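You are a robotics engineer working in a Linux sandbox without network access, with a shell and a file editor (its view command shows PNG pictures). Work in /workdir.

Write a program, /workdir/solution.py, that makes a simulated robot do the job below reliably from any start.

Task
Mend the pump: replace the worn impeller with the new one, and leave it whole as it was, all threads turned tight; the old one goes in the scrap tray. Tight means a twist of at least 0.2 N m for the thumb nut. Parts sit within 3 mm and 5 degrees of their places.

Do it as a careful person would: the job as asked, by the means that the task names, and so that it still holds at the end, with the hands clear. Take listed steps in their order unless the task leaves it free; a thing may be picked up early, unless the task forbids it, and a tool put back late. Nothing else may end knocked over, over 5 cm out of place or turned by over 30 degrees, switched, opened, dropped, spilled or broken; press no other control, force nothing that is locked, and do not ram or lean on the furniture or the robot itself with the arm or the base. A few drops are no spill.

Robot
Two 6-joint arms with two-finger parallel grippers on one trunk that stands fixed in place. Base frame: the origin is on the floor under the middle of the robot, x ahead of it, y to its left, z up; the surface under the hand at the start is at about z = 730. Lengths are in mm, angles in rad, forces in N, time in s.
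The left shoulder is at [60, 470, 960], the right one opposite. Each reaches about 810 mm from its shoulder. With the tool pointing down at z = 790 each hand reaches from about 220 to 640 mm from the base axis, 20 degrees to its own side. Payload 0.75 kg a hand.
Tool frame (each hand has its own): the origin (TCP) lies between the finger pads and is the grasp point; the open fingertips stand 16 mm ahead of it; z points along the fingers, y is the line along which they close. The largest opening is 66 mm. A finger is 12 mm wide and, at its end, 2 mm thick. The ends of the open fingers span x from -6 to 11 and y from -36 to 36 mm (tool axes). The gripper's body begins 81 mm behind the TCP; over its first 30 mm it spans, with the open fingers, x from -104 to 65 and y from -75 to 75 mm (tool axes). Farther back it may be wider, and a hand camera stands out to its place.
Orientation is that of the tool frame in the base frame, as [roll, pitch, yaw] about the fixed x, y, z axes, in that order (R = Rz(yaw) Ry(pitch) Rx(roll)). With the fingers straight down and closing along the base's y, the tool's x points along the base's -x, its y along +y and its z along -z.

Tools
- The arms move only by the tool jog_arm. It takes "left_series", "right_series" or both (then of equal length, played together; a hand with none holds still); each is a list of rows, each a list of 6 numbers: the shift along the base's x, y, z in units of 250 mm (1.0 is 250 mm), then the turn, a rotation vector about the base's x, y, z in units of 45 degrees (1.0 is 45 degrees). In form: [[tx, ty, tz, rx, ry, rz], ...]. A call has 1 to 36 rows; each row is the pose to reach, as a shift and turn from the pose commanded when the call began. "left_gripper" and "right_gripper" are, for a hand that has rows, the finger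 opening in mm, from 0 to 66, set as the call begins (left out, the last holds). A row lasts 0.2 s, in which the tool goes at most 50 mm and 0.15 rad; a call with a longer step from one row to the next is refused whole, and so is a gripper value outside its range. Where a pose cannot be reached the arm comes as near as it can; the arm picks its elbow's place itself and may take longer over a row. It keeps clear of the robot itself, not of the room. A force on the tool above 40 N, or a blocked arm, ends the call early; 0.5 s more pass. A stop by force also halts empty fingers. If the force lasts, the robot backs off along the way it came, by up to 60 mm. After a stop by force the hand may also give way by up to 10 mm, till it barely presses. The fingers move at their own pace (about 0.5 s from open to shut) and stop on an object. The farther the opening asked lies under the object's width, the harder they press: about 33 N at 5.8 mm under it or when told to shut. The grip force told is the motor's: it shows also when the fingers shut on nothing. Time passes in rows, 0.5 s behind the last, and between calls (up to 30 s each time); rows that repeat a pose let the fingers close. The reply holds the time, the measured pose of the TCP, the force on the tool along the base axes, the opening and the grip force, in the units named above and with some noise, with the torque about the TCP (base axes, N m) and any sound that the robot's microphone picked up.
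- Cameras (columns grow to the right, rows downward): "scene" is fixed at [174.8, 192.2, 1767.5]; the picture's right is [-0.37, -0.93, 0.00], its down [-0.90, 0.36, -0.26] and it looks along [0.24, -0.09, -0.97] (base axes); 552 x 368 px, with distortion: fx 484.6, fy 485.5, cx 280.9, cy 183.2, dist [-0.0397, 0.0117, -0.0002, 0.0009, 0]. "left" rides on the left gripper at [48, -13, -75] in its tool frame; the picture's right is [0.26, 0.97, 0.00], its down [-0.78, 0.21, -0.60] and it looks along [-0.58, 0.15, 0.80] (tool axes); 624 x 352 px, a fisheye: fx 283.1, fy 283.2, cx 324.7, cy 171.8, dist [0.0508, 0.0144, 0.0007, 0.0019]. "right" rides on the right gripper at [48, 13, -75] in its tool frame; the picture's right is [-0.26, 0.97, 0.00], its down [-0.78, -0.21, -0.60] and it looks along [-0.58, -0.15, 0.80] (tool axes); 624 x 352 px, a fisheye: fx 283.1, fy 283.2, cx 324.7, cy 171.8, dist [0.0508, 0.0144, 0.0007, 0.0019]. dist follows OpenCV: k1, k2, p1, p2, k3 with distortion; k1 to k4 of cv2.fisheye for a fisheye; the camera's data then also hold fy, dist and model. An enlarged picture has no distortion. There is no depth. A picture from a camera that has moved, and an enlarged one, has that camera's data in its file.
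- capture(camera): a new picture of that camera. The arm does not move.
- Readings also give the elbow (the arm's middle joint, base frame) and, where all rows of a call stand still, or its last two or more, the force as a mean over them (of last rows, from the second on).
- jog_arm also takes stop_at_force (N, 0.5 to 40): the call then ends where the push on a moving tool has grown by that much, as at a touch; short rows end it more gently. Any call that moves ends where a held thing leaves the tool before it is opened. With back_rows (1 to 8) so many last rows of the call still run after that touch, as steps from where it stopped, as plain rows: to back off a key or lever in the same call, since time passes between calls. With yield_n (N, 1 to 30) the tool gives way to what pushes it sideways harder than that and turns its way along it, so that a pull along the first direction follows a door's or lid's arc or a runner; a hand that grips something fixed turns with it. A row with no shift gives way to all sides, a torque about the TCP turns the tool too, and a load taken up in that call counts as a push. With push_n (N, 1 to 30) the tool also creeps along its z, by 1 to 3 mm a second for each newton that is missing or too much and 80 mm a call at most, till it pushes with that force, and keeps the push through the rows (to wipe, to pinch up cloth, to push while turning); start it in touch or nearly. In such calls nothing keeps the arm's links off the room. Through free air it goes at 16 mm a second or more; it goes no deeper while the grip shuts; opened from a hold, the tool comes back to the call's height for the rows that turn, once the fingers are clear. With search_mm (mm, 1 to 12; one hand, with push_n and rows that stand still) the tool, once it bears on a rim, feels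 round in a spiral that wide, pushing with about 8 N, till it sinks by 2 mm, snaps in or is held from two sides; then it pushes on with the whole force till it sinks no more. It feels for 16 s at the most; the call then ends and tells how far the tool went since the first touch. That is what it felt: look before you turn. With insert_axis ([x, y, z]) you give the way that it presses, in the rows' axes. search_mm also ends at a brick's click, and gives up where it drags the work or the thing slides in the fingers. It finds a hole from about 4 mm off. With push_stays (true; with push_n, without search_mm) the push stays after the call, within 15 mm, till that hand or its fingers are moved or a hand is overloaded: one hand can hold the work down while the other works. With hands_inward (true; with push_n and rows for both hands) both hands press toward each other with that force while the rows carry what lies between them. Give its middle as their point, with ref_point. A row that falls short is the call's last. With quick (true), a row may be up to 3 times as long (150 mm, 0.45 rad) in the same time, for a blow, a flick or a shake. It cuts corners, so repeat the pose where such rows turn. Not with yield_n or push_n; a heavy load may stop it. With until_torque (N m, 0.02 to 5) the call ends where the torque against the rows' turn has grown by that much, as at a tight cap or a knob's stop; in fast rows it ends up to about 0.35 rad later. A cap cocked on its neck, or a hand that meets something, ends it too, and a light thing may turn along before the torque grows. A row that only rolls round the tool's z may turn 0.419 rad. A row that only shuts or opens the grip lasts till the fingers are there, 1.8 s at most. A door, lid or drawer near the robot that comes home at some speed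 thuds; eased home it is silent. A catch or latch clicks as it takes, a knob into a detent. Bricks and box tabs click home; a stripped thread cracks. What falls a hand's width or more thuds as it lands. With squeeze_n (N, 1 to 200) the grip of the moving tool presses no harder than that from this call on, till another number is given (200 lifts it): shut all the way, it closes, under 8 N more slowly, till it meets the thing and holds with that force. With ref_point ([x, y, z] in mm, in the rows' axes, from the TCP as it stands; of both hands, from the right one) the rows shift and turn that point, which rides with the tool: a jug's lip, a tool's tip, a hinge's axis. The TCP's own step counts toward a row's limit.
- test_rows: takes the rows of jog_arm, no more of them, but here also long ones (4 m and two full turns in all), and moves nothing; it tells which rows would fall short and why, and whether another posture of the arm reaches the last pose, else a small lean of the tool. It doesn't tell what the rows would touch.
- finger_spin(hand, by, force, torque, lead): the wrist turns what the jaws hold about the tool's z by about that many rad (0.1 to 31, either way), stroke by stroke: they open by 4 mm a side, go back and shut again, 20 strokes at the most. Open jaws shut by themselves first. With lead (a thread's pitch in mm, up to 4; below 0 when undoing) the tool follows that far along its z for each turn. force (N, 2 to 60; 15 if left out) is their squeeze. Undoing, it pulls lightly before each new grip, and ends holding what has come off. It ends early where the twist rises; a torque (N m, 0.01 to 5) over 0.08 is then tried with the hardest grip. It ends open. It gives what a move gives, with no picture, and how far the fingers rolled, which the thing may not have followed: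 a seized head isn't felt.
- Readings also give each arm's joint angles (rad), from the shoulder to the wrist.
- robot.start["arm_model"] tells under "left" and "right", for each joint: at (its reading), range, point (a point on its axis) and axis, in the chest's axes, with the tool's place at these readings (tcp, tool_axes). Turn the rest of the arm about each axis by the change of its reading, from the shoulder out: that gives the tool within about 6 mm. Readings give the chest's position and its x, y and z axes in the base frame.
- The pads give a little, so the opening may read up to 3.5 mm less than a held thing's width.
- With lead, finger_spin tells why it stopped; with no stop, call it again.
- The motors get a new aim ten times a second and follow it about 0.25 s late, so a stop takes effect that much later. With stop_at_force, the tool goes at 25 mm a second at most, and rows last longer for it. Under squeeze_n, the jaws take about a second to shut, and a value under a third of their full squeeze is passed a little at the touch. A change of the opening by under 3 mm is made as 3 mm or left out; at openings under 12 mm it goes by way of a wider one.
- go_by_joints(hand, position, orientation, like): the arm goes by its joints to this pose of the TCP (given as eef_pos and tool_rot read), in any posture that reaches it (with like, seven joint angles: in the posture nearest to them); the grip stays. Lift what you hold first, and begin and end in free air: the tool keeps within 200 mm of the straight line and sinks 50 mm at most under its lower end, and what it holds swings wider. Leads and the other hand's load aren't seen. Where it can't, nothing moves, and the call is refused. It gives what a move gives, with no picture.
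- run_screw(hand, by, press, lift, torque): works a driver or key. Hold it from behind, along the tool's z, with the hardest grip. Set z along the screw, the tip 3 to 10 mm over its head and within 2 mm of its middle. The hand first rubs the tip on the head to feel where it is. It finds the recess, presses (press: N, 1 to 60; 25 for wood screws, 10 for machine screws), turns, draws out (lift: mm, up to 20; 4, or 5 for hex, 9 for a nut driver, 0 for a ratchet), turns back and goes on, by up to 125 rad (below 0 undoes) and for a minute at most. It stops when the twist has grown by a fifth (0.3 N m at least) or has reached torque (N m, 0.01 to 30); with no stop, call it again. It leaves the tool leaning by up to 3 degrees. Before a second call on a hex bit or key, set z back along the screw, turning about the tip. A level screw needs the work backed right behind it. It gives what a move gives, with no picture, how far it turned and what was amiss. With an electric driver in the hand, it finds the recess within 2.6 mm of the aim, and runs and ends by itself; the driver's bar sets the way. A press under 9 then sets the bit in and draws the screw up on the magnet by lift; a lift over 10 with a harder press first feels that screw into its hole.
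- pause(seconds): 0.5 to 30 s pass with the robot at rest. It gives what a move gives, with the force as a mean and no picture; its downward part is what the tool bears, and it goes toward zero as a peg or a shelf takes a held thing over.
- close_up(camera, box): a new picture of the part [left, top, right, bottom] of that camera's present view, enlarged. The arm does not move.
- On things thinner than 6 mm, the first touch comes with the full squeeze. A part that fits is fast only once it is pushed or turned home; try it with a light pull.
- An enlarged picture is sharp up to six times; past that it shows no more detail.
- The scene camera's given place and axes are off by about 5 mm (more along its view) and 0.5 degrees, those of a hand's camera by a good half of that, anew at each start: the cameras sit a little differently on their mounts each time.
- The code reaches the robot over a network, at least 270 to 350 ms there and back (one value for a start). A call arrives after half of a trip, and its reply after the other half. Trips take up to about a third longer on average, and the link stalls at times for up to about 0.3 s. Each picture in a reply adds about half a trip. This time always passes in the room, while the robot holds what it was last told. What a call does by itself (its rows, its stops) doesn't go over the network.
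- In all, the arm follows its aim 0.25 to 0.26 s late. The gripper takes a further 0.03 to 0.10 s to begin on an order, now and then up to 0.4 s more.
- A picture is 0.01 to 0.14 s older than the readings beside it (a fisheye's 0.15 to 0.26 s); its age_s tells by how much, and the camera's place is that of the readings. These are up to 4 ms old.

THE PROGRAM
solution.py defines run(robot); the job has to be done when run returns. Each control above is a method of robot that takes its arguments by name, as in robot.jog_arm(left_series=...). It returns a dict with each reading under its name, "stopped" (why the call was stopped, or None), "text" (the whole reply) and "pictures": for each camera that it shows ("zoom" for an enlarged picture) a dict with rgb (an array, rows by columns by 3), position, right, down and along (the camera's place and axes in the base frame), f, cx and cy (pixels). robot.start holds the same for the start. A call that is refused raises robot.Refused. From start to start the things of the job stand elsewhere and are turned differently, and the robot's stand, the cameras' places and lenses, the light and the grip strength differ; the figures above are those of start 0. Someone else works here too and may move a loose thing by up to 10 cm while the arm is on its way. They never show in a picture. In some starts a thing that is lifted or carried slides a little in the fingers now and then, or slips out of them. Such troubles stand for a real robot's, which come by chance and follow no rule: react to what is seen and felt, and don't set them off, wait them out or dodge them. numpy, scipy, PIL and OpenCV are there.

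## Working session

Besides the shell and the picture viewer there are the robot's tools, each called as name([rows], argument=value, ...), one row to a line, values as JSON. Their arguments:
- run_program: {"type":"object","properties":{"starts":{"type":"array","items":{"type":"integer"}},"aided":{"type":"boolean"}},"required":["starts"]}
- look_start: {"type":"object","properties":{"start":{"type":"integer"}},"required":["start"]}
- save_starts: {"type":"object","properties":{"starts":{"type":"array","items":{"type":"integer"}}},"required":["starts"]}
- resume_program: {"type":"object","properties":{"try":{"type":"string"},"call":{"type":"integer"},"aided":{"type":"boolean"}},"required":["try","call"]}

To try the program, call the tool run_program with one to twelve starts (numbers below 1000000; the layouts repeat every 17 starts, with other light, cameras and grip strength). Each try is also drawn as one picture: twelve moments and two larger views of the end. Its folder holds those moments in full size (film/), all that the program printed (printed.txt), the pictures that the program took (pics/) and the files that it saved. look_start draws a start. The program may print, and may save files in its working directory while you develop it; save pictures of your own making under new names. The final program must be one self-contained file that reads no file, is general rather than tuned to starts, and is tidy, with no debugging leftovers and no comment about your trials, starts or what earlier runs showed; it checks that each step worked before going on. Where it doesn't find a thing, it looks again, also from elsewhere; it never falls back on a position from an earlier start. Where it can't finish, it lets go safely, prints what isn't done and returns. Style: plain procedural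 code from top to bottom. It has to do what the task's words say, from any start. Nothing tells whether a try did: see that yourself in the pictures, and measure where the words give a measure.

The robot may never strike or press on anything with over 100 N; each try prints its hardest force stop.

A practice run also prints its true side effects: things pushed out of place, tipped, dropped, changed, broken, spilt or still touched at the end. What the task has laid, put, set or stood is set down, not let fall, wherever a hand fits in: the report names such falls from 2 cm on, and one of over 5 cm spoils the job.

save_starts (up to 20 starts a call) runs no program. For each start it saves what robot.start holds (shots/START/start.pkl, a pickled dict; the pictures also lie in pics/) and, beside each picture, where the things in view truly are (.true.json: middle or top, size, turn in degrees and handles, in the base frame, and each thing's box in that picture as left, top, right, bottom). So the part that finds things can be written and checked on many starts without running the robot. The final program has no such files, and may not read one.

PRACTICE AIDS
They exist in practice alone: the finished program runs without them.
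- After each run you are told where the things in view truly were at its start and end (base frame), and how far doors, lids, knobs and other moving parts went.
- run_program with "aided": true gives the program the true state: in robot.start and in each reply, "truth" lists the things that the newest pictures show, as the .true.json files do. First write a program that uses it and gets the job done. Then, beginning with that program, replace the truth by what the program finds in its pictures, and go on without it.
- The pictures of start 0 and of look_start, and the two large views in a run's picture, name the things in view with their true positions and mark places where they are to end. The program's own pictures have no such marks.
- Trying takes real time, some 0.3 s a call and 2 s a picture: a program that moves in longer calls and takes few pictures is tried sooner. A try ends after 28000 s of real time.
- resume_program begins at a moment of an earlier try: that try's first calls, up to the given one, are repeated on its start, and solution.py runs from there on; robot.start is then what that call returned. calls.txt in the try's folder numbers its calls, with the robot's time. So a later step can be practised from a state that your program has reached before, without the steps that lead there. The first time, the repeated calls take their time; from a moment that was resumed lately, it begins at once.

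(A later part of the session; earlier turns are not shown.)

```bash
cd /workdir && cat dev2/wrap.py dev2/mk.sh dev2/full.py dev2/x14.py dev2/off.py dev2/sub.py dev2/sum.py dev2/lg.sh dev2/ins.py; ls dev2 runs | tail -80
```

```text
# ================================================================ DEV ONLY
import pickle, time, traceback, os, copy
np.set_printoptions(precision=2, suppress=True, linewidth=170)
LOG, FITS = [], []
DEV = Record(n=0, t=0, fits=0, draw=False, last=None, bench=None)
D6 = np.array([1, 1, 1, 57.3, 57.3, 57.3])


class Proxy:
    def __init__(s, robot):
        s.r = robot; s.start = robot.start; s.Refused = robot.Refused
        s.note('start', {}, robot.start)
    def note(s, name, kw, r):
        DEV.t = r.get('t', DEV.t); DEV.last = r
        d = {k: v for k, v in r.items() if k not in ('pictures',)}
        d['pictures'] = {c: {k: v for k, v in p.items() if k != 'rgb'} for c, p in r.get('pictures', {}).items()}
        for p in r.get('pictures', {}).values(): p['n'] = DEV.n
        LOG.append(dict(n=DEV.n, name=name, kw=kw, r=d))
        if r.get('stopped'): say('STOP', r['stopped'])
        for line in r.get('text', '').split('\n'):
            if name != 'start' and any(w in line for w in ('sound', 'reach', 'heard', 'slip', 'slid', 'left the')): say('TEXT', line)
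    def __getattr__(s, name):
        if name.startswith('__'): raise AttributeError(name)
        f = getattr(s.r, name)
        def g(**kw):
            r = f(**kw); DEV.n += 1; s.note(name, kw, r); return r
        return g


def say(*a):
    with open('dev.txt', 'a') as f: print('[%d %.0fs]' % (DEV.n, DEV.t), *a, file=f)


def tr(name):
    name = name.split()[-1] if 'impeller' not in name else name
    return [(*t['centre'], t['yaw'], t['tilt']) for t in DEV.last.get('truth', []) if 'centre' in t and t['name'].endswith(name)]


def p6(T):
    return '(%.1f %.1f %.1f | h %.1f tilt %.1f %.1f)' % (*T[:3, 3], np.degrees(heading_of(T) if T[2, 2] > 0 else np.arctan2(-T[1, 0], -T[0, 0])), *np.degrees(T[:2, 2]))


_make_view = make_view
def make_view(picture, *a, **k):
    v = _make_view(picture, *a, **k); v.n = picture.get('n', 0); return v


_fit = fit
def fit(view, thing, others, spread, reach=12, find_edges=visible_edges):
    r = _fit(view, thing, others, spread, reach, find_edges); DEV.fits += 1
    name = getattr(thing, 'name', 'fingers')
    say('  fit', DEV.fits, name, 'share %.2f n %d' % (r.share, r.count), p6(r.pose), 'moved', difference(r.pose, thing.pose) * D6, tr(name) or '')
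    b = DEV.bench
    if b is not None and name != 'fingers':
        FITS.append(dict(k=DEV.fits, n=view.n, name=name, pose=thing.pose.copy(), spread=spread, reach=reach, view=view.pose.copy(), result=r, truth=tr(name),
                         fingers=[(f.pose.copy()) for f in view.hiding if f.name == 'fingers'], widths=(b.left.width, b.right.width), held=[a.held and a.held.name for a in (b.left, b.right)],
                         state={t.name: (None if t.pose is None else t.pose.copy(), t.seated, (np.eye(4) if t.seat is None else t.seat.copy())) for t in [b.pump, b.tray, *b.parts]}))
    return r


def _st(arm): return 'F %s T %s w %.1f %.0f' % (arm.force, arm.torque, arm.width, arm.squeeze)
_move, _settle, _roll, _feel, _setf, _cal, _mb = move, settle, roll, feel_for_hole, set_fingers, calibrate, make_bench
def make_bench(robot):
    DEV.bench = _mb(robot); return DEV.bench
def move(arm, goal, *a, **k):
    r = _move(arm, goal, *a, **k)
    say('    move', arm.side, p6(goal), 'off', -difference(goal, tool_pose(arm)) * D6, _st(arm))
    return r
def settle(arm, goal, *a, **k):
    n = DEV.n; r = _settle(arm, goal, *a, **k)
    say('    settle', DEV.n - n, 'off', -difference(goal, tool_pose(arm)) * D6, 'trim', arm.trim * 1e3)
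    return r
def roll(arm, end, opening=None, *a, **k):
    r = _roll(arm, end, opening, *a, **k); say('    roll %.3f at %.3f' % (end, arm.joints[5]), opening, tool_pose(arm)[:3, 3] - DEV.bench.pump.pose[:3, 3], _st(arm)); return r
def feel_for_hole(arm, goal, *a):
    r = _feel(arm, goal, *a); say('    FEEL', a, 'off', -difference(goal, tool_pose(arm)) * D6, _st(arm)); return r
def set_fingers(arm, opening, *a):
    r = _setf(arm, opening, *a); say('    fingers', opening, _st(arm)); return r
def calibrate(arm, bench):
    _cal(arm, bench); say('calib', arm.side, np.degrees(arm.offsets), arm.shift, difference(arm.mount, arm.given_mount) * D6)


def _traced(name):
    f = globals()[name]
    def g(*a, **k):
        say(name.upper(), *[getattr(x, 'name', None) or x.side for x in a if hasattr(x, 'name') or hasattr(x, 'side')])
        try: return f(*a, **k)
        except RuntimeError as e:
            if not hasattr(e, 'told'): say('TROUBLE in', name, e); e.told = 1
            raise
    globals()[name] = g
for _n in ('pick', 'park', 'scrap', 'insert', 'install', 'undo', 'tighten', 'search', 'set_down', 'check_grasp', 'spot_from_afar', 'spot_from_hand', 'recover', 'is_on_seat', 'press_home', 'pull_tight', 'fasten', 'take_off', 'take_off_nut', 'survey', 'withdraw'):
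    if _n in globals(): _traced(_n)


def checkpoint(tag, bench):
    keep = bench.robot
    for a in (bench, bench.left, bench.right): a.robot = None
    pickle.dump((DEV.n, bench), open('state_%s.pkl' % tag, 'wb'))
    for a in (bench, bench.left, bench.right): a.robot = keep
    say('CHECKPOINT', tag, 'call', DEV.n)


_attempt = attempt
def attempt(bench, step, *a):
    DEV.step = getattr(DEV, 'step', -1) + 1
    checkpoint('%02d' % DEV.step, bench)
    return _attempt(bench, step, *a)


def restore(path, robot):
    DEV.n, bench = pickle.load(open(path, 'rb'))
    for a in (bench, bench.left, bench.right): a.robot = robot
    DEV.bench = bench
    return bench


def dev_main(main):
    def run(robot):
        try: main(Proxy(robot))
        except Exception:
            say(traceback.format_exc()); print(traceback.format_exc()[-400:])
        finally: pickle.dump(LOG, open('log.pkl', 'wb')); pickle.dump(FITS, open('fits.pkl', 'wb'))
    return run
#!/bin/bash
cd /workdir; cat src/p*.py dev2/wrap.py "$@" > solution.py; python3 -c "import ast;ast.parse(open('/workdir/solution.py').read())"

run = dev_main(run)

def experiment(robot):
    bench = restore(STATE, robot)
    arm=bench.left; nut=bench.nuts[0]
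    take_readings(arm, robot.start)
    install(bench,nut)
    def st(): return '%.0f/%s'%(tool_pose(arm)[2,3]-742,''.join('%.0f,%.0f'%(t[2]-858,t[4]) for t in tr('nut') if t[2]>800))
    for k in range(12):
        try:
            n0=DEV.n; goal=reach_nut(arm,bench,nut); out=[]; turns=6
            for stroke in [SHORT_STROKE]*4+[LONG_STROKE]:
                wind_up(arm,goal,stroke,turns); set_fingers(arm, NUT_LIGHT)
                snug=roll(arm,-stroke,step=0.18,until_torque=SNUG_TWIST); turns-=stroke/np.pi
                out.append(st()+'S'*snug)
                if arm.squeeze<2.5: print(out,'LOST'); return
            out.append('|')
            for stroke in [LONG_STROKE]+[SHORT_STROKE]*8:
                wind_up(arm,goal,-stroke,min(turns,6)); roll(arm,stroke,NUT_LIGHT); turns+=stroke/np.pi
                out.append(st())
            print(k,DEV.n-n0,' '.join(out))
            leave_nut(arm,bench,nut,goal,NUT_FREE)
            pick(arm,bench,nut,nut.pose)
            insert(arm,bench); nut.seated=True; release(arm,35); put_pump(bench,bench.pump.pose)
        except RuntimeError as e:
            print(k,out,e); return
STATE='/workdir/runs/033_start109/state_11.pkl'
run = dev_main(experiment)
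# offline helpers: load pictures of a run as views
import glob,pickle,json,os,sys
exec(''.join(open(f).read() for f in sorted(glob.glob('/workdir/src/p*.py'))))
np.set_printoptions(precision=2,suppress=True,linewidth=170)
def load_run(run):
    L=pickle.load(open(run+'/log.pkl','rb'))
    files=sorted(glob.glob(run+'/pics/*.png'),key=lambda f:int(os.path.basename(f).split('_')[0]))
    files=[f for f in files if not os.path.basename(f).startswith('000')]
    P=[l for l in L[1:] if l['r']['pictures']]
    assert len(P)==len(files),(len(P),len(files))
    out={}; w={}
    for l in L:
        for s in('left','right'):
            if s+'_grip_width' in l['r']: w[s]=l['r'][s+'_grip_width']
        l['w']=dict(w)
    for l,f in zip(P,files):
        p=dict(list(l['r']['pictures'].values())[0]); p['file']=f; p['w']=l['w']; p['n']=l['n']; p['camera']=l['kw']['camera']; p['truth']=l['r'].get('truth')
        out[int(os.path.basename(f).split('_')[0])]=p
    return out
def rgb(p):
    p=dict(p); p['rgb']=cv2.imread(p['file'])[:,:,::-1].copy(); return p
def arm_view(arm,p):
    p=rgb(p); arm.width=p['w'][arm.side]
    tool=make_pose(-arm.camera_shift)@given_pose(p)@inverse(arm.given_mount)
    arm.joints=joints_for(arm,tool)
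    return hand_view(arm,p)
def rectify(view,centre,half,px=8,tick=5):
    s=np.arange(-half*px,half*px+1)/px
    g=np.stack([*np.meshgrid(-s,-s)[::-1],np.zeros((len(s),)*2)],-1)+centre
    im=np.clip(255*(np.clip(sample(view.image,project(view,g)),0,255)/255)**0.7,0,255).astype(np.uint8)[:,:,::-1].copy()
    for k in range(-(half//tick)*tick,half+1,tick):
        c=int((k+half)*px); m=int(half*px)
        cv2.line(im,(c,m-4),(c,m+4),(0,0,255) if k%(2*tick)==0 else (255,0,0),1); cv2.line(im,(m-4,c),(m+4,c),(0,0,255) if k%(2*tick)==0 else (255,0,0),1)
    return im
def circ(view,centre,r0,dr=1.2):
    """fit a level circle at centre height: returns centre shift and radius"""
    c=np.array(centre,float); r=r0
    for it in range(3):
        d=np.c_[circle(1,120),np.zeros(120)]; o=np.arange(-dr,dr+1e-6,dr/30)
        pts=c+d[:,None]*(r+o)[None,:,None]
        uv=project(view,pts); pr=sample(view.image,uv); s=length(pr[:,2:]-pr[:,:-2]); k=s.argmax(1); e=o[1:-1][k]; w=np.minimum(s.max(1),np.percentile(s.max(1),60))*in_picture(view,uv[:,30])*(k>0)*(k<len(o)-3)
        w=w*np.isinf(cast(view.hiding,view.pose[:3,3],unit(pts[:,30]-view.pose[:3,3]))[0])
        A=np.c_[d[:,:2],np.ones(120)]; x=np.zeros(3)
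        for sc in (1,.5,.25,.12,.12):
            ww=w/(1+((e-A@x)/sc)**2)**2; x=np.linalg.solve(A.T@(A*ww[:,None])+1e-6*np.eye(3),A.T@(ww*e))
        c[:2]+=x[:2]; r+=x[2]
    return np.r_[c[:2]-np.array(centre)[:2],r,np.mean((np.abs(e-A@x)<.15)&(w>0))]
def grid(ims,cols,out='/workdir/v.png'):
    H=max(i.shape[0] for i in ims); W=max(i.shape[1] for i in ims)
    o=np.zeros((H*((len(ims)+cols-1)//cols),W*cols,3),np.uint8)
    for k,i in enumerate(ims): o[k//cols*H:k//cols*H+i.shape[0],k%cols*W:k%cols*W+i.shape[1]]=i
    cv2.imwrite(out,o)
class _R:
    start=pickle.load(open('/workdir/shots/0/start.pkl','rb'))
_runs={}
def records(run):
    if run not in _runs: _runs[run]=({p['n']:p for p in load_run(run).values()},pickle.load(open(run+'/fits.pkl','rb')))
    return _runs[run][1]
def rebuild(run,f):
    records(run); p=rgb(_runs[run][0][f['n']]); b=make_bench(_R)
    for t in [b.pump,b.tray,*b.parts]:
        t.pose,t.seated,seat=f['state'][t.name]
        if hasattr(t,'seat'): t.seat=seat
    b.ground=make_ground(b.pump.pose); hid=[]
    for T in f['fingers']:
        g=make_fingers(f['widths'][p['camera']=='right']); g.pose=T; hid.append(g)
    v=make_view(p,f['view'],hid); v.camera=p['camera']; v.file=p['file']
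    t=assembly(b) if f['name']=='pump' else [t for t in [b.tray,*b.parts] if t.name==f['name']][0]
    return v,b,Record(**{**vars(t),'pose':f['pose']})
def overlay(view,thing,oth,k=None,crop=True,label=''):
    k=k or (2 if view.grain==1 else 1)
    im=cv2.resize((255*(np.clip(view.image,0,255)/255)**.75).astype(np.uint8),None,fx=k,fy=k,interpolation=cv2.INTER_CUBIC)
    e=visible_edges(view,thing,oth)
    if len(e.points):
        uv=project(view,carried(thing.pose,e.points)); tg,w=match_edges(view,uv,e,2)
        for u,t,n,ww in zip(uv,tg,e.normals,w):
            good=ww>0 and abs((t-u)@n)<view.grain
            cv2.circle(im,tuple(np.round(((u+.5)*k-.5)*16).astype(int).tolist()),24,(0,255,0) if good else (255,0,0),-1,cv2.LINE_AA,4)
        if crop:
            lo=np.maximum(uv.min(0)*k-30,0).astype(int); hi=(uv.max(0)*k+30).astype(int); im=im[lo[1]:hi[1],lo[0]:hi[0]]
            s=460/max(im.shape[:2]); im=cv2.resize(im,None,fx=s,fy=s,interpolation=cv2.INTER_AREA if s<1 else cv2.INTER_CUBIC)
    im=im[:,:,::-1].copy(); cv2.putText(im,label,(3,14),cv2.FONT_HERSHEY_SIMPLEX,.45,(0,255,255),1); return im
def refit(run,f,draw=False,spread=None):
    v,b,t=rebuild(run,f); oth=[b.ground,*others(b,t)]
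    r=best_fit(v,b,t,[t.pose],spread or f['spread'])
    r.moved=difference(r.pose,t.pose)*[1,1,1,57.3,57.3,57.3] if hasattr(r,'pose') else np.zeros(6)
    if draw: r.im=overlay(v,Record(**{**vars(t),'pose':getattr(r,'pose',t.pose)}),oth,label='%s #%d %.2f n%d'%(run[5:],f['k'],r.share,r.count))
    return r
def sub(f,a,b,n=1):
    f='/workdir/src/'+[x for x in __import__('os').listdir('/workdir/src') if x.startswith(f)][0]
    s=open(f).read(); assert s.count(a)>=1,(f,a)
    if n==1: assert s.count(a)==1,(f,a,s.count(a))
    open(f,'w').write(s.replace(a,b))
import sys,re,glob,os
for a in sys.argv[1:]:
  for run in sorted(glob.glob('/workdir/runs/%s*'%a)):
    if not os.path.exists(run+'/dev.txt'): continue
    L=open(run+'/dev.txt').read().split('\n'); out=[]; step=''; tw=[]
    for i,l in enumerate(L):
        m=re.match(r'\[(\d+) (\d+)s\] +(.*)',l)
        if not m:
            if l.strip(): out.append(l[:140])
            continue
        n,t,x=m.groups()
        if x.startswith('CHECKPOINT'): step=x.split()[1]
        if x.startswith('TROUBLE'): out.append('%s@%s %s'%(step,n,x[11:]))
        elif x.startswith('FEEL'): out.append('%s@%s feel%s'%(step,n,x[6:9]))
        elif x.startswith('STOP') and 'torque grew' not in x: out.append('%s@%s %s'%(step,n,x[:110]))
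        elif x.startswith('TEXT') and not re.search('heard: (pop|snap)$',x): out.append('%s@%s %s'%(step,n,x[:110]))
        elif x.startswith('PULL_TIGHT'):
            k=i+3; v=[]
            while k<len(L) and ' roll ' in L[k] and ' None ' in L[k]: v.append(float(re.search(r'T \[(.*?)\]',L[k]).group(1).split()[-1])); k+=1
            tw.append('%d:%.2f'%(len(v),v[-1] if v else 0))
    print(os.path.basename(run),'n',n,'t',t,'twist',tw,'|',' ; '.join(out))
#!/bin/bash
# lg.sh run from to [pattern-to-drop]
awk -F'[][ ]' -v a=$2 -v b=$3 '($2>=a&&$2<=b)' /workdir/runs/$1/dev.txt | grep -v -E "\] +(${4:-xxx}) " | sed -E 's/ +/ /g; s/ [0-9]+s\]/]/; s/\.0([,)])/\1/g' | cut -c1-${W:-170}
import sys,re,glob,os,numpy as np
np.set_printoptions(precision=1,suppress=True,linewidth=170)
def mv(l):
    m=re.search(r'move \w+ \((\S+) (\S+) (\S+) \| h (\S+) tilt (\S+) (\S+)\) off \[(.*?)\] F \[(.*?)\]',l)
    return m and (np.array(list(map(float,m.groups()[:6]))),np.array(m.group(7).split(),float),np.array(m.group(8).split(),float))
rows=[]
for a in sys.argv[1:]:
  for run in sorted(glob.glob('/workdir/runs/%s*'%a)):
    L=open(run+'/dev.txt').read().split('\n')
    for i,l in enumerate(L):
        if 'INSERT' not in l: continue
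        k=i+1
        while 'CHECK_GRASP' not in L[k] and 'TROUBLE' not in L[k]: k+=1
        if 'TROUBLE' in L[k]: continue
        f=re.search(r'fit \d+ (.*?) share (\S+) n (\d+).*moved \[(.*?)\]',L[k+1]); M=[]; feel=0
        while ' fingers ' not in L[k] and 'TROUBLE' not in L[k]:
            if mv(L[k]): M.append(mv(L[k]))
            feel+='FEEL' in L[k]; k+=1
        if len(M)<3: continue
        h=np.radians(M[0][0][3]); R=np.array([[np.cos(h),np.sin(h)],[-np.sin(h),np.cos(h)]])
        d=M[-1][0][:2]+M[-1][1][:2]-M[0][0][:2]; g=np.array(f.group(4).split(),float)
        rows.append((f.group(1),'%-14s %-15s feel %d  fwd/left'%(os.path.basename(run),f.group(1),feel),R@d,'dh %.1f'%(M[-1][0][3]+M[-1][1][5]-M[0][0][3]),'dz %.1f'%(M[-1][1][2]-2.5),'grasp fix',R@g[:2],'%.1f'%g[2],'first off',R@M[1][1][:2],'TROUBLE' if 'TROUBLE' in L[k] else ''))
for r in sorted(rows,key=lambda r:r[0]): print(*r[1:])
009_start2
009_start4
009_start9
010_start0
010_start4
010_start9
011_start0
011_start4
012_start0
012_start2
013_start0
014_start0
015_start0
015_start1
015_start2
015_start3
016_start1
017_start1
018_start1
019_start0
020_start0
021_start1
021_start2
021_start3
021_start4
022_start3
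022_start5
022_start6
022_start7
022_start8
023_start6
024_start10
024_start11
024_start12
024_start3
024_start8
024_start9
025_start3
026_start3
027_start3
028_start3
029_start3
030_start3
031_start3
032_start13
032_start14
032_start15
032_start19
032_start24
032_start27
032_start33
032_start37
033_start100
033_start101
033_start102
033_start103
033_start104
033_start105
033_start106
033_start107
033_start108
033_start109
033_start110
033_start111
034_start109
035_start109
036_start109
037_start109
038_start100
038_start104
038_start105
038_start107
038_start109
038_start112
038_start113
038_start114
038_start115
038_start116
038_start117
038_start121
```

```bash
cd /workdir && python3 dev2/sum.py 038 | cut -c1-700; grep -n CHECKPOINT runs/038_start104/dev.txt | cut -c1-80; W=190 dev2/lg.sh 038_start104 332 372
```

```text
038_start100 n 411 t 846 twist [] |   File "solution.py", line 1655, in run ;     try: main(Proxy(robot)) ;          ~~~~^^^^^^^^^^^^^^ ;   File "solution.py", line 1528, in run ;     while steps and attempt(bench, *steps[0][1:]): ;                     ~~~~~~~^^^^^^^^^^^^^^^^^^^^^^ ;   File "solution.py", line 1643, in attempt ;     return _attempt(bench, step, *a) ;   File "solution.py", line 1497, in attempt ;     step(bench, *arguments) ;     ~~~~^^^^^^^^^^^^^^^^^^^ ;   File "solution.py", line 1622, in g ;     try: return f(*a, **k) ;                 ~^^^^^^^^^ ;   File "solution.py", line 1470, in fasten ;     tighten(bench.left, bench, nut) ;     ~~~~~~~^^^^^^^^^^^^^^^^^^^^^^^^ ;   Fil
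038_start104 n 632 t 1460 twist [] | 09@353 feel1.0 ; 09@355 feel1.0 ; 09@356 feel1.5 ; 09@357 feel2.0 ; 09@359 feel1.0 ; 09@360 feel1.5 ; 09@361 feel2.0 ; 09@361 insert the cover did not go on ; 09@399 feel1.0 ; 09@400 feel1.5 ; 09@401 feel2.0 ; 09@402 feel2.5 ; 09@403 feel3.0 ; 09@405 feel1.0 ; 09@406 feel1.5 ; 09@408 feel1.0 ; 09@409 feel1.5 ; 09@410 feel2.0 ; 09@410 insert the cover did not go on ; 09@418 set_down something is in the way of the cover ; 09@456 feel1.0 ; 09@457 feel1.5 ; 09@458 feel2.0 ; 09@459 feel2.5 ; 09@460 feel3.0 ; 09@462 feel1.0 ; 09@463 feel1.5 ; 09@465 feel1.0 ; 09@466 feel1.5 ; 09@467 feel2.0 ; 09@467 insert the cover did not go on ; 09@475 set_down something is 
038_start105 n 523 t 1133 twist [] | 06@201 STOP stopped in row 8 (left hand): the held thing left the tool; the commanded pose is now the measured one ; 06@201 TEXT stopped in row 8 (left hand): the held thing left the tool; the commanded pose is now the measured one ; 06@202 park the worn impeller slipped out of the fingers ; 09@350 feel1.0 ; 09@351 feel1.5 ; 09@352 feel2.0 ; 09@354 feel1.0 ; 09@355 feel1.5 ; 09@356 feel2.0 ; 09@358 feel1.0 ; 09@359 feel1.5 ; 09@360 feel2.0 ; 09@360 insert the cover did not go on ; 09@396 feel1.0 ; 09@397 feel1.5 ; 09@398 feel2.0 ; 09@399 feel2.5 ; 09@400 feel3.0 ; 09@403 feel1.0 ; 09@404 feel1.5 ; 09@405 feel2.0 ; 09@405 insert the cover did not go on ; 0
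038_start107 n 400 t 843 twist [] | 10@361 feel1.0 ; 10@362 feel1.5 ; 10@363 feel2.0 ; 10@364 feel2.5 ; 11@387 feel1.0 ; 11@388 feel1.5 ;   File "solution.py", line 1655, in run ;     try: main(Proxy(robot)) ;          ~~~~^^^^^^^^^^^^^^ ;   File "solution.py", line 1528, in run ;     while steps and attempt(bench, *steps[0][1:]): ;                     ~~~~~~~^^^^^^^^^^^^^^^^^^^^^^ ;   File "solution.py", line 1643, in attempt ;     return _attempt(bench, step, *a) ;   File "solution.py", line 1497, in attempt ;     step(bench, *arguments) ;     ~~~~^^^^^^^^^^^^^^^^^^^ ;   File "solution.py", line 1622, in g ;     try: return f(*a, **k) ;                 ~^^^^^^^^^ ;   File "solution.py", li
038_start109 n 440 t 952 twist [] | 07@309 feel1.0 ; 11@421 feel1.0 ; 11@422 feel1.5 ; 11@423 feel2.0 ; 11@424 feel2.5 ; 11@425 feel3.0 ;   File "solution.py", line 1655, in run ;     try: main(Proxy(robot)) ;          ~~~~^^^^^^^^^^^^^^ ;   File "solution.py", line 1528, in run ;     while steps and attempt(bench, *steps[0][1:]): ;                     ~~~~~~~^^^^^^^^^^^^^^^^^^^^^^ ;   File "solution.py", line 1643, in attempt ;     return _attempt(bench, step, *a) ;   File "solution.py", line 1497, in attempt ;     step(bench, *arguments) ;     ~~~~^^^^^^^^^^^^^^^^^^^ ;   File "solution.py", line 1622, in g ;     try: return f(*a, **k) ;                 ~^^^^^^^^^ ;   File "solution.py", li
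038_start112 n 413 t 900 twist [] | 09@342 feel1.0 ; 09@343 feel1.5 ; 09@344 feel2.0 ; 09@345 feel2.5 ; 10@373 feel1.0 ; 11@400 feel1.0 ; 11@401 feel1.5 ;   File "solution.py", line 1655, in run ;     try: main(Proxy(robot)) ;          ~~~~^^^^^^^^^^^^^^ ;   File "solution.py", line 1528, in run ;     while steps and attempt(bench, *steps[0][1:]): ;                     ~~~~~~~^^^^^^^^^^^^^^^^^^^^^^ ;   File "solution.py", line 1643, in attempt ;     return _attempt(bench, step, *a) ;   File "solution.py", line 1497, in attempt ;     step(bench, *arguments) ;     ~~~~^^^^^^^^^^^^^^^^^^^ ;   File "solution.py", line 1622, in g ;     try: return f(*a, **k) ;                 ~^^^^^^^^^ ;   File 
038_start113 n 419 t 863 twist [] | 10@377 feel1.0 ; 10@378 feel1.5 ; 10@379 feel2.0 ; 10@380 feel2.5 ; 11@406 feel1.0 ; 11@407 feel1.5 ;   File "solution.py", line 1655, in run ;     try: main(Proxy(robot)) ;          ~~~~^^^^^^^^^^^^^^ ;   File "solution.py", line 1528, in run ;     while steps and attempt(bench, *steps[0][1:]): ;                     ~~~~~~~^^^^^^^^^^^^^^^^^^^^^^ ;   File "solution.py", line 1643, in attempt ;     return _attempt(bench, step, *a) ;   File "solution.py", line 1497, in attempt ;     step(bench, *arguments) ;     ~~~~^^^^^^^^^^^^^^^^^^^ ;   File "solution.py", line 1622, in g ;     try: return f(*a, **k) ;                 ~^^^^^^^^^ ;   File "solution.py", li
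038_start114 n 406 t 873 twist [] | 11@393 feel1.0 ; 11@394 feel1.5 ;   File "solution.py", line 1655, in run ;     try: main(Proxy(robot)) ;          ~~~~^^^^^^^^^^^^^^ ;   File "solution.py", line 1528, in run ;     while steps and attempt(bench, *steps[0][1:]): ;                     ~~~~~~~^^^^^^^^^^^^^^^^^^^^^^ ;   File "solution.py", line 1643, in attempt ;     return _attempt(bench, step, *a) ;   File "solution.py", line 1497, in attempt ;     step(bench, *arguments) ;     ~~~~^^^^^^^^^^^^^^^^^^^ ;   File "solution.py", line 1622, in g ;     try: return f(*a, **k) ;                 ~^^^^^^^^^ ;   File "solution.py", line 1470, in fasten ;     tighten(bench.left, bench, nut) ;     ~~~~~
038_start115 n 427 t 869 twist [] | 06@221 pick the worn impeller is not where it was ; 08@327 feel1.0 ;   File "solution.py", line 1655, in run ;     try: main(Proxy(robot)) ;          ~~~~^^^^^^^^^^^^^^ ;   File "solution.py", line 1528, in run ;     while steps and attempt(bench, *steps[0][1:]): ;                     ~~~~~~~^^^^^^^^^^^^^^^^^^^^^^ ;   File "solution.py", line 1643, in attempt ;     return _attempt(bench, step, *a) ;   File "solution.py", line 1497, in attempt ;     step(bench, *arguments) ;     ~~~~^^^^^^^^^^^^^^^^^^^ ;   File "solution.py", line 1622, in g ;     try: return f(*a, **k) ;                 ~^^^^^^^^^ ;   File "solution.py", line 1470, in fasten ;     tighten(
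038_start116 n 465 t 957 twist [] | 07@282 pick the new impeller is not where it was ;   File "solution.py", line 1655, in run ;     try: main(Proxy(robot)) ;          ~~~~^^^^^^^^^^^^^^ ;   File "solution.py", line 1528, in run ;     while steps and attempt(bench, *steps[0][1:]): ;                     ~~~~~~~^^^^^^^^^^^^^^^^^^^^^^ ;   File "solution.py", line 1643, in attempt ;     return _attempt(bench, step, *a) ;   File "solution.py", line 1497, in attempt ;     step(bench, *arguments) ;     ~~~~^^^^^^^^^^^^^^^^^^^ ;   File "solution.py", line 1622, in g ;     try: return f(*a, **k) ;                 ~^^^^^^^^^ ;   File "solution.py", line 1470, in fasten ;     tighten(bench.left, bench,
038_start117 n 408 t 849 twist [] | 10@369 feel1.0 ; 10@370 feel1.5 ; 11@395 feel1.0 ; 11@396 feel1.5 ;   File "solution.py", line 1655, in run ;     try: main(Proxy(robot)) ;          ~~~~^^^^^^^^^^^^^^ ;   File "solution.py", line 1528, in run ;     while steps and attempt(bench, *steps[0][1:]): ;                     ~~~~~~~^^^^^^^^^^^^^^^^^^^^^^ ;   File "solution.py", line 1643, in attempt ;     return _attempt(bench, step, *a) ;   File "solution.py", line 1497, in attempt ;     step(bench, *arguments) ;     ~~~~^^^^^^^^^^^^^^^^^^^ ;   File "solution.py", line 1622, in g ;     try: return f(*a, **k) ;                 ~^^^^^^^^^ ;   File "solution.py", line 1470, in fasten ;     tighten(b
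038_start121 n 488 t 1042 twist [] | 08@357 feel1.0 ; 08@358 feel1.5 ; 09@390 feel1.0 ; 09@391 feel1.5 ; 09@392 feel2.0 ; 10@421 feel1.0 ; 11@440 pick the fingers missed the right thumb nut ; 11@445 pick the right thumb nut is not where it was ; 11@471 feel1.0 ; 11@472 feel1.5 ; 11@473 feel2.0 ;   File "solution.py", line 1655, in run ;     try: main(Proxy(robot)) ;          ~~~~^^^^^^^^^^^^^^ ;   File "solution.py", line 1528, in run ;     while steps and attempt(bench, *steps[0][1:]): ;                     ~~~~~~~^^^^^^^^^^^^^^^^^^^^^^ ;   File "solution.py", line 1643, in attempt ;     return _attempt(bench, step, *a) ;   File "solution.py", line 1497, in attempt ;     step(bench, *argume
1:[0 0s] CHECKPOINT 00 call 0
29:[19 46s] CHECKPOINT 01 call 19
89:[70 179s] CHECKPOINT 02 call 70
147:[123 311s] CHECKPOINT 03 call 123
175:[144 354s] CHECKPOINT 04 call 144
204:[168 401s] CHECKPOINT 05 call 168
234:[189 443s] CHECKPOINT 06 call 189
317:[249 574s] CHECKPOINT 07 call 249
381:[304 687s] CHECKPOINT 08 call 304
414:[332 740s] CHECKPOINT 09 call 332
696:[568 1327s] CHECKPOINT 10 call 568
730:[599 1396s] CHECKPOINT 11 call 599
[332] fit 81 hub cap share 1.00 n 110 (541.3 127.7 842.3 | h -0.0 tilt -0.6 0.1) moved [ 0.48 0.25 0.24 -0.13 -0.56 0. ] [(529, 130, 849, -91, 0)]
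[332] CHECKPOINT 09 call 332
[332] INSTALL cover
[333] move left (539.9 128.2 932.0 | h -35.8 tilt 5.1 -3.7) off [0.5 0.68 0.13 0.24 0.01 0.19] F [ 3.8 -3.7 1.5] T [ 0.12 0.07 -0.04] w 65.8 0
[334] fit 82 pump share 0.79 n 265 (540.6 127.4 742.1 | h 0.2 tilt 0.0 0) moved [-0.29 -0.06 0.05 -0. 0.01 0.2 ] [(536, 130, 802, -90, 0)]
[334] PICK left cover
[335] move left (596.1 433.2 931.9 | h -36.2 tilt 5.1 -3.7) off [-0.29 -0.44 -1.91 -0.03 0.36 0.12] F [0.4 0. 0.1] T [-0.03 -0.02 -0.01] w 65.8 0
[336] move left (596.1 433.2 810.2 | h -36.2 tilt 5.1 -3.7) off [ 0.27 0.49 1.48 -0.1 -0.07 -0.03] F [-0.6 0.2 1.3] T [-0.01 0.06 -0.01] w 65.8 0
[337] fit 83 cover share 0.90 n 145 (597.0 431.9 740.3 | h -0.1 tilt 0.0 -0) moved [-0.04 -0.56 -0.35 0. 0.01 0.08] [(585, 436, 754, -90, 0)]
[338] move left (596.0 432.6 783.8 | h -36.1 tilt 5.1 -3.7) off [-0.59 -0.42 -0.37 -0.08 0.21 -0.07] F [-2.2 -0.6 -0.1] T [-0.01 -0.14 -0.01] w 56.8 0
[339] move left (596.0 432.6 767.8 | h -36.1 tilt 5.1 -3.7) off [-0.46 0.13 0.64 0.06 0.15 -0.17] F [-5.4 -0.2 -0.8] T [-0.02 -0.12 0.01] w 56.8 0
[339] settle 0 off [-0.46 0.13 0.64 0.06 0.15 -0.17] trim [-0.25 1.23 0.8 -0.01 -2.63 1.04]
[340] fingers 0 F [-5.1 0.8 -0.5] T [ 0. -0.12 0.05] w 43.0 33
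[341] move left (595.6 432.8 783.9 | h -36.3 tilt 4.9 -3.8) off [ 0.06 0.82 -1.24 0.22 -0.08 -0.15] F [ 0.5 0.6 -3.4] T [-0.04 -0.09 0.02] w 43.0 33
[341] INSERT left
[342] move left (595.7 433.6 924.0 | h -36.5 tilt 4.9 -3.6) off [ 0.14 1.39 -1.05 0.16 -0.24 -0.15] F [ 1.4 -0.1 -2.2] T [0.01 0. 0.01] w 43.0 32
[343] move left (539.3 128.4 924.0 | h -36.0 tilt 4.9 -3.7) off [ 0.15 0.41 4.45 0.07 -0.2 0.21] F [-6.1 3.6 -4.1] T [-0.04 -0.02 0. ] w 43.0 32
[344] move left (539.3 128.4 904.7 | h -36.0 tilt 4.9 -3.7) off [-0.24 0.08 2.03 -0.23 0.01 -0.17] F [-0.9 1.3 -1.7] T [ 0.01 -0.02 -0.01] w 43.0 33
[345] fit 84 pump share 0.64 n 9 (540.4 127.6 742.1 | h 0.2 tilt -0.0 0) moved [-0.18 0.15 -0.01 -0. -0. 0.04] [(536, 130, 802, -90, 0)]
[345] CHECK_GRASP left
[346] fit 85 cover share 0.79 n 102 (540.6 127.5 878.4 | h -0.0 tilt -0.1 0.2) moved [ 0.07 -0.11 0.24 -0.07 -0.13 0.03] [(530, 130, 890, -90, 0)]
[346] fit 86 cover share 0.78 n 101 (540.6 127.5 878.3 | h -0.0 tilt -0.2 0.2) moved [ 0.08 -0.1 0.19 -0.08 -0.25 0.01] [(530, 130, 890, -90, 0)]
[347] move left (539.3 128.5 893.5 | h -36.1 tilt 4.7 -3.7) off [ 0.73 -0.22 -0.97 0.02 0.01 -0.13] F [ 4.6 -2.4 -0.5] T [ 0.08 0.12 -0.02] w 43.0 33
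[351] settle 4 off [ 0.46 -0.41 -0.22 0.14 -0.02 0.07] trim [-0.33 2.25 2.79 1.28 -4.02 2.01]
[352] move left (539.3 128.5 885.5 | h -36.1 tilt 4.7 -3.7) off [ 1.45 -0.75 4.73 -0.54 -0.46 -0.12] F [ 0.9 -1.7 3.2] T [-0.27 -0.03 0.01] w 43.0 32
[353] FEEL (1,) off [ 0.1 0.19 2.09 -0.18 -0.08 -0.09] F [-6.2 3.2 -3.2] T [-0.05 -0.12 0.01] w 42.8 32
[354] move left (539.4 128.7 876.5 | h -36.1 tilt 4.7 -3.7) off [ 0.98 0.8 7.6 -0.26 -0.41 -0.08] F [1.5 1.6 9.4] T [-0.12 0.32 -0.11] w 42.8 32
[355] FEEL (1,) off [ 1.27 1.02 7.09 -0.25 -0.19 0.34] F [-2. 2.2 3. ] T [0.08 0.23 0.03] w 42.8 32
[356] FEEL (1.5,) off [ 1.96 1.26 6.41 -0.31 -0.5 0.42] F [-2.3 1.6 4.2] T [-0.09 0.1 0.08] w 42.8 32
[357] FEEL (2,) off [ 1.67 1.79 5.12 -0.16 -0.25 0.44] F [0.6 1.4 1.3] T [0.08 0.17 0. ] w 42.6 32
[358] move left (539.4 128.7 866.0 | h -36.1 tilt 4.7 -3.7) off [ 2.8 1.84 13.76 -0.56 -0.87 -0.21] F [-0.3 1.7 10.5] T [-0.14 0.14 -0.16] w 42.6 31
[359] FEEL (1,) off [ 3.32 1.75 13.79 -0.46 -0.83 0.11] F [ 1.4 2.5 11.1] T [-0.11 0.37 -0.06] w 42.6 31
[360] FEEL (1.5,) off [ 4.09 1.8 13.76 -0.66 -1.06 0.3 ] F [-2.6 3.8 8.4] T [-0.25 0.02 -0.11] w 42.6 31
[361] FEEL (2,) off [ 4.1 1.61 13.59 -0.53 -1.06 0.1 ] F [-3. 4.6 5.8] T [-0.15 0.08 -0.15] w 42.3 31
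[361] TROUBLE in insert the cover did not go on
[361] RECOVER
[362] move left (543.5 130.3 899.6 | h -36.1 tilt 5.8 -4.2) off [-0.01 0.47 -4.47 0.24 0.34 -0.02] F [ 1.8 -0.6 -3.4] T [-0.06 -0.09 0.03] w 42.3 30
[363] move left (543.5 130.8 924.0 | h -36.1 tilt 5.5 -4) off [ 0.35 -0.39 -2.94 -0.06 0.05 0.09] F [ 6.7 -4.3 -1.3] T [0.06 0.06 0.04] w 42.3 31
[363] INSTALL cover
[363] PARK left cover
[364] move left (610.5 373.7 924.0 | h -36.1 tilt 4.7 -3.7) off [ 0.58 -1.21 -0.05 -0.06 0.14 0.05] F [ 5.7 0.3 -0.8] T [0.04 0.12 0. ] w 42.3 31
[365] move left (610.5 373.7 800.4 | h -36.1 tilt 4.7 -3.7) off [-0.86 0.32 0.11 -0.05 0.21 -0.05] F [-3.4 -1.3 -2.8] T [-0.02 -0.11 0. ] w 42.3 31
[365] SET_DOWN left
[365] CHECK_GRASP left
[366] fit 87 cover share 0.29 n 41 (611.6 372.2 773.1 | h -0.0 tilt 0.2 0) moved [ 0.73 -0.51 1.11 0. 0.01 -0.07] [(600, 376, 787, -84, 10)]
[366] fit 88 cover share 0.75 n 103 (612.7 370.5 774.3 | h -1.8 tilt -7.2 7.6) moved [ 1.78 -2.2 2.28 -7.45 -7.54 -1.85] [(600, 376, 787, -84, 10)]
[367] move left (612.1 372.5 795.5 | h -34.2 tilt -2.8 3.8) off [ 0.73 0.04 -0.49 -0.17 -0.1 0.01] F [ 2.2 -1.2 -1.5] T [ 0.04 0. -0.04] w 42.3 31
[368] move left (612.1 372.5 786.5 | h -34.2 tilt -2.8 3.8) off [-0.91 -0.23 -0.17 -0.06 -0.05 -0.21] F [ 0. 0.7 -2.9] T [-0.05 -0.01 -0.01] w 42.3 30
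[369] move left (612.1 372.5 777.5 | h -34.2 tilt -2.8 3.8) off [ 0.47 -0.52 1.41 -0.07 -0.06 0.03] F [-6.8 1.2 -1.2] T [-0.03 -0.1 0.02] w 42.3 31
[370] move left (612.1 372.5 766.5 | h -34.2 tilt -2.8 3.8) off [-0.47 -0.25 1.31 0.04 -0.14 -0.09] F [-6.4 0.8 -2.5] T [-0.05 -0.03 0. ] w 42.3 30
[371] move left (612.1 372.5 764.5 | h -34.2 tilt -2.8 3.8) off [ 1.48 -1.08 3.07 -0.09 -0.27 0.04] F [ 4.9 -1.1 0.1] T [-0.07 0.23 0.02] w 42.3 31
[372] fingers 57 F [ 3.3 -0.4 0.1] T [0.01 0.12 0.07] w 57.5 0
```

```bash
cd /workdir && python3 dev2/ins.py 032 033 038 | grep -E "cover|strainer" | cut -c1-170
```

```text
032_start13    cover           feel 0  fwd/left [-0.2  0.3] dh -0.3 dz 0.9 grasp fix [-0.4 -0.1] -2.2 first off [-0.6  0.5] 
032_start14    cover           feel 0  fwd/left [1.2 0.5] dh -0.0 dz 0.0 grasp fix [-0.2  0. ] 0.6 first off [0.7 0.4] 
032_start15    cover           feel 0  fwd/left [ 1.  -0.5] dh 0.0 dz 0.1 grasp fix [ 0.2 -0.4] -0.1 first off [ 0.8 -0.4] 
032_start19    cover           feel 0  fwd/left [ 0.3 -0.3] dh -0.2 dz 0.3 grasp fix [1.6 0.2] -0.5 first off [-0.7 -0. ] 
032_start24    cover           feel 0  fwd/left [0.4 0.1] dh -0.1 dz -0.2 grasp fix [0.2 0.1] -0.5 first off [-0.4  0.3] 
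032_start27    cover           feel 0  fwd/left [0.6 0.3] dh -0.1 dz 0.1 grasp fix [0.3 0.1] -0.0 first off [-0.1  0.2] 
032_start33    cover           feel 0  fwd/left [0.9 0.2] dh -0.1 dz 0.4 grasp fix [-0.2  0.3] 0.2 first off [0.1 0.4] 
032_start37    cover           feel 0  fwd/left [-0.1 -0.4] dh 0.1 dz 0.4 grasp fix [-0.7  0.4] 0.3 first off [ 0.4 -0.2] 
033_start100   cover           feel 0  fwd/left [ 0.9 -0.1] dh -0.4 dz 0.2 grasp fix [ 0.4 -0.3] 0.2 first off [0. 0.] 
033_start101   cover           feel 0  fwd/left [0.4 0.1] dh -0.1 dz 0.3 grasp fix [0.2 0.5] 1.0 first off [ 0.2 -0.4] 
033_start102   cover           feel 0  fwd/left [0.9 0. ] dh -0.3 dz -0.0 grasp fix [0.3 0.3] 0.3 first off [-0.  -0.2] 
033_start103   cover           feel 0  fwd/left [-1.6  0.3] dh -0.4 dz 0.8 grasp fix [-0.2  0.4] 0.5 first off [-1.6  0.3] 
033_start104   cover           feel 0  fwd/left [ 0.6 -0.7] dh -0.2 dz 0.7 grasp fix [ 0.9 -0.3] 0.9 first off [ 0.2 -0.3] 
033_start105   cover           feel 0  fwd/left [ 0.6 -0. ] dh -0.1 dz 0.1 grasp fix [ 0.2 -0.2] 0.2 first off [ 0.7 -0.2] 
033_start106   cover           feel 2  fwd/left [1.1 0.1] dh -0.1 dz -0.1 grasp fix [0.4 0.3] 0.5 first off [ 1.8 -0.4] 
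033_start107   cover           feel 3  fwd/left [-0.1  0.8] dh 0.1 dz 5.0 grasp fix [0. 0.] 0.3 first off [1.5 0.2] TROUBLE
033_start107   cover           feel 0  fwd/left [ 0.7 -0. ] dh -0.3 dz 0.7 grasp fix [ 0. -0.] 0.2 first off [0.2 0.2] 
033_start108   cover           feel 0  fwd/left [ 0.8 -0.2] dh -0.2 dz 0.1 grasp fix [-0.3  0.5] 0.0 first off [ 0.  -0.1] 
033_start109   cover           feel 0  fwd/left [ 1.1 -0.3] dh -0.2 dz 0.7 grasp fix [-0.1 -0.2] 0.4 first off [ 0.1 -0.2] 
033_start110   cover           feel 0  fwd/left [ 1.5 -0.4] dh 0.0 dz 0.5 grasp fix [ 0.5 -0.1] 0.2 first off [ 0.4 -0. ] 
033_start111   cover           feel 0  fwd/left [0.9 0. ] dh -0.0 dz 0.3 grasp fix [0.2 0.2] 0.3 first off [0.  0.1] 
038_start100   cover           feel 0  fwd/left [-0.2  0.1] dh -0.1 dz -0.2 grasp fix [ 0.1 -0.1] 0.6 first off [ 0.  -0.4] 
038_start104   cover           feel 7  fwd/left [1.1 3.4] dh -0.2 dz 11.3 grasp fix [ 0.1 -0. ] 0.2 first off [1.6 0.2] TROUBLE
038_start104   cover           feel 10  fwd/left [7.  3.5] dh 0.3 dz 12.2 grasp fix [ 0.2 -0. ] 0.2 first off [2.  0.4] TROUBLE
038_start104   cover           feel 10  fwd/left [6.5 3.5] dh 0.3 dz 12.3 grasp fix [ 0.1 -0. ] 0.5 first off [ 1.2 -0.7] TROUBLE
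038_start104   cover           feel 13  fwd/left [-1.   1.5] dh 0.5 dz 12.4 grasp fix [ 0.1 -0.1] 0.3 first off [ 2.3 -0.5] TROUBLE
038_start104   cover           feel 0  fwd/left [ 0.4 -0.5] dh -0.2 dz 0.3 grasp fix [ 0.5 -0.2] 0.2 first off [ 0.5 -0.2] 
038_start105   cover           feel 9  fwd/left [2.2 4.5] dh 0.1 dz 11.9 grasp fix [ 1. -0.] 0.1 first off [2.9 0.1] TROUBLE
038_start105   cover           feel 8  fwd/left [3.4 4.1] dh 0.8 dz 12.1 grasp fix [-0.6 -0.1] 0.6 first off [1.2 0.9] TROUBLE
038_start105   cover           feel 0  fwd/left [-0.5 -0.2] dh -0.1 dz 0.2 grasp fix [ 0.3 -0.1] 0.5 first off [-0.8  0.2] 
038_start107   cover           feel 0  fwd/left [ 0.8 -0.1] dh 0.1 dz 0.6 grasp fix [-0.3  0.1] 0.5 first off [ 0.3 -0.1] 
038_start109   cover           feel 0  fwd/left [-0.3 -0. ] dh -0.2 dz 0.4 grasp fix [-0.5 -0. ] 0.3 first off [-0.8  0.5] 
038_start112   cover           feel 4  fwd/left [-0.1 -0.3] dh -0.6 dz 0.8 grasp fix [-0.3  0.1] 0.6 first off [1.3 0.2] 
038_start113   cover           feel 0  fwd/left [1.2 0.4] dh -0.3 dz -0.2 grasp fix [0.4 0.2] -0.1 first off [0.  0.3] 
038_start114   cover           feel 0  fwd/left [1.5 0.3] dh -0.4 dz 0.2 grasp fix [0.1 0.1] 0.2 first off [0.6 0.5] 
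038_start115   cover           feel 0  fwd/left [1.5 0.2] dh -0.3 dz 0.3 grasp fix [-0.1 -0.2] 0.6 first off [1.3 0.2] 
038_start116   cover           feel 0  fwd/left [0.5 0.3] dh 0.3 dz 0.4 grasp fix [0.2 0. ] 0.5 first off [-0.5  0.5] 
038_start117   cover           feel 0  fwd/left [1.9 0.6] dh -0.3 dz -0.0 grasp fix [0.1 0.1] 0.3 first off [0.3 0.4] 
038_start121   cover           feel 3  fwd/left [ 1.  -0.3] dh -0.7 dz 0.6 grasp fix [0.  0.2] 0.6 first off [ 2.4 -0.5] 
032_start13    strainer        feel 1  fwd/left [ 0.4 -0. ] dh -0.1 dz 0.8 grasp fix [-0.1 -0.1] 0.3 first off [ 0.6 -0.7] 
032_start14    strainer        feel 2  fwd/left [ 0.3 -0.1] dh 0.8 dz 4.7 grasp fix [-0.3  0.1] 0.2 first off [0.3 0.5] TROUBLE
032_start14    strainer        feel 0  fwd/left [-0.7 -0.1] dh 0.6 dz 0.9 grasp fix [-0.3  0.2] 0.2 first off [-0.9 -0.2] 
032_start15    strainer        feel 0  fwd/left [0.3 0.1] dh -0.2 dz 0.6 grasp fix [ 0.2 -0.4] 0.3 first off [-0.5 -0.1] 
032_start19    strainer        feel 2  fwd/left [ 0.2 -1. ] dh -0.3 dz 0.6 grasp fix [ 0.9 -0.1] -0.4 first off [1.4 0.4] 
032_start24    strainer        feel 0  fwd/left [-0.7 -0.8] dh -0.2 dz 0.7 grasp fix [-0.3 -0. ] -1.6 first off [-0.6 -0.8] 
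032_start27    strainer        feel 2  fwd/left [ 0.3 -0.1] dh -0.2 dz 0.9 grasp fix [ 0.2 -0.3] 0.3 first off [1.4 0.7] 
032_start33    strainer        feel 0  fwd/left [-0.7  0.1] dh -0.0 dz 1.1 grasp fix [0.1 0.2] 0.4 first off [-0.7 -0. ] 
032_start37    strainer        feel 0  fwd/left [0.1 0.5] dh 0.0 dz 0.6 grasp fix [-0.7  0.1] 0.3 first off [-0.1  0.6] 
033_start100   strainer        feel 0  fwd/left [-0.1 -0.1] dh -0.1 dz 0.7 grasp fix [ 0.2 -0.2] 0.2 first off [-0.2 -0.2] 
033_start101   strainer        feel 0  fwd/left [-0.3  0.4] dh 0.1 dz 0.8 grasp fix [-0.   0.3] 0.7 first off [-0.8  0.7] 
033_start102   strainer        feel 0  fwd/left [1.2 0. ] dh -0.1 dz 0.4 grasp fix [0.5 0.1] 0.2 first off [0.9 0.1] 
033_start103   strainer        feel 0  fwd/left [1.7 0.3] dh -0.2 dz 0.8 grasp fix [-0.   0.3] 0.4 first off [ 0.9 -0.1] 
033_start104   strainer        feel 0  fwd/left [-0.7 -0.4] dh -0.1 dz 0.7 grasp fix [ 0.4 -0.2] 0.3 first off [-0.5 -0.2] 
033_start105   strainer        feel 0  fwd/left [0.3 0.9] dh -0.0 dz 0.3 grasp fix [ 0.7 -0.3] 0.4 first off [0.  0.3] 
033_start106   strainer        feel 0  fwd/left [0.4 0.2] dh -0.1 dz 1.0 grasp fix [-0.  0.] 0.8 first off [-0.3  0.1] 
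033_start107   strainer        feel 2  fwd/left [0.2 0.1] dh -0.2 dz 0.6 grasp fix [0.1 0. ] 0.2 first off [ 1.  -0.1] 
033_start108   strainer        feel 4  fwd/left [-0.1 -0.2] dh -0.5 dz 0.9 grasp fix [-0.7  0.1] 0.5 first off [ 1.6 -1. ] 
033_start109   strainer        feel 3  fwd/left [ 0.1 -0.1] dh -0.3 dz 1.0 grasp fix [-0.6 -0.3] 0.4 first off [1.6 0.1] 
033_start110   strainer        feel 0  fwd/left [0.1 0.3] dh 0.0 dz 1.0 grasp fix [ 0.1 -0.1] 0.2 first off [-1.   0.2] 
033_start111   strainer        feel 4  fwd/left [-0.3 -0.4] dh 0.3 dz 0.9 grasp fix [-0.5  0.2] 0.5 first off [0.9 0.7] 
038_start100   strainer        feel 0  fwd/left [0.1 0.2] dh 0.0 dz 0.6 grasp fix [-0.4 -0.1] 0.1 first off [ 0.2 -0.1] 
038_start104   strainer        feel 3  fwd/left [-0.6 -0. ] dh -0.4 dz 1.0 grasp fix [ 0.4 -0.2] 0.2 first off [1.7 0.2] 
038_start105   strainer        feel 0  fwd/left [0. 1.] dh -0.2 dz 0.5 grasp fix [-0.4 -0.3] 0.1 first off [0.1 0.2] 
038_start107   strainer        feel 4  fwd/left [ 0.2 -0.5] dh -0.3 dz 0.4 grasp fix [0.2 0. ] 0.2 first off [1.3 0. ] 
038_start109   strainer        feel 0  fwd/left [ 1.4 -0.3] dh -0.0 dz 0.7 grasp fix [ 0.4 -0.3] 0.2 first off [ 0.4 -0.3] 
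038_start112   strainer        feel 1  fwd/left [0.1 0.3] dh -0.4 dz 0.9 grasp fix [-0.4  0. ] 0.8 first off [1.4 0.1] 
038_start113   strainer        feel 4  fwd/left [ 0.3 -0. ] dh -0.0 dz 0.8 grasp fix [ 0.2 -0.1] 0.1 first off [1.1 0.1] 
038_start114   strainer        feel 0  fwd/left [0.3 0.1] dh 0.1 dz 0.3 grasp fix [0.3 0.2] 0.1 first off [-0.6  0.1] 
038_start115   strainer        feel 0  fwd/left [0.6 0.4] dh 0.0 dz 0.8 grasp fix [ 0.3 -0.3] 0.8 first off [0.2 0.1] 
038_start116   strainer        feel 0  fwd/left [ 1. -0.] dh -0.1 dz 0.8 grasp fix [-0.3  0.1] 0.4 first off [-0.6  0.1] 
038_start117   strainer        feel 2  fwd/left [0.1 0.3] dh -0.1 dz 0.8 grasp fix [ 0.3 -0.2] 0.2 first off [0.6 0.1] 
038_start121   strainer        feel 1  fwd/left [0.4 0.1] dh -0.3 dz 0.7 grasp fix [0.4 0. ] 0.2 first off [0.6 0.2] 
```

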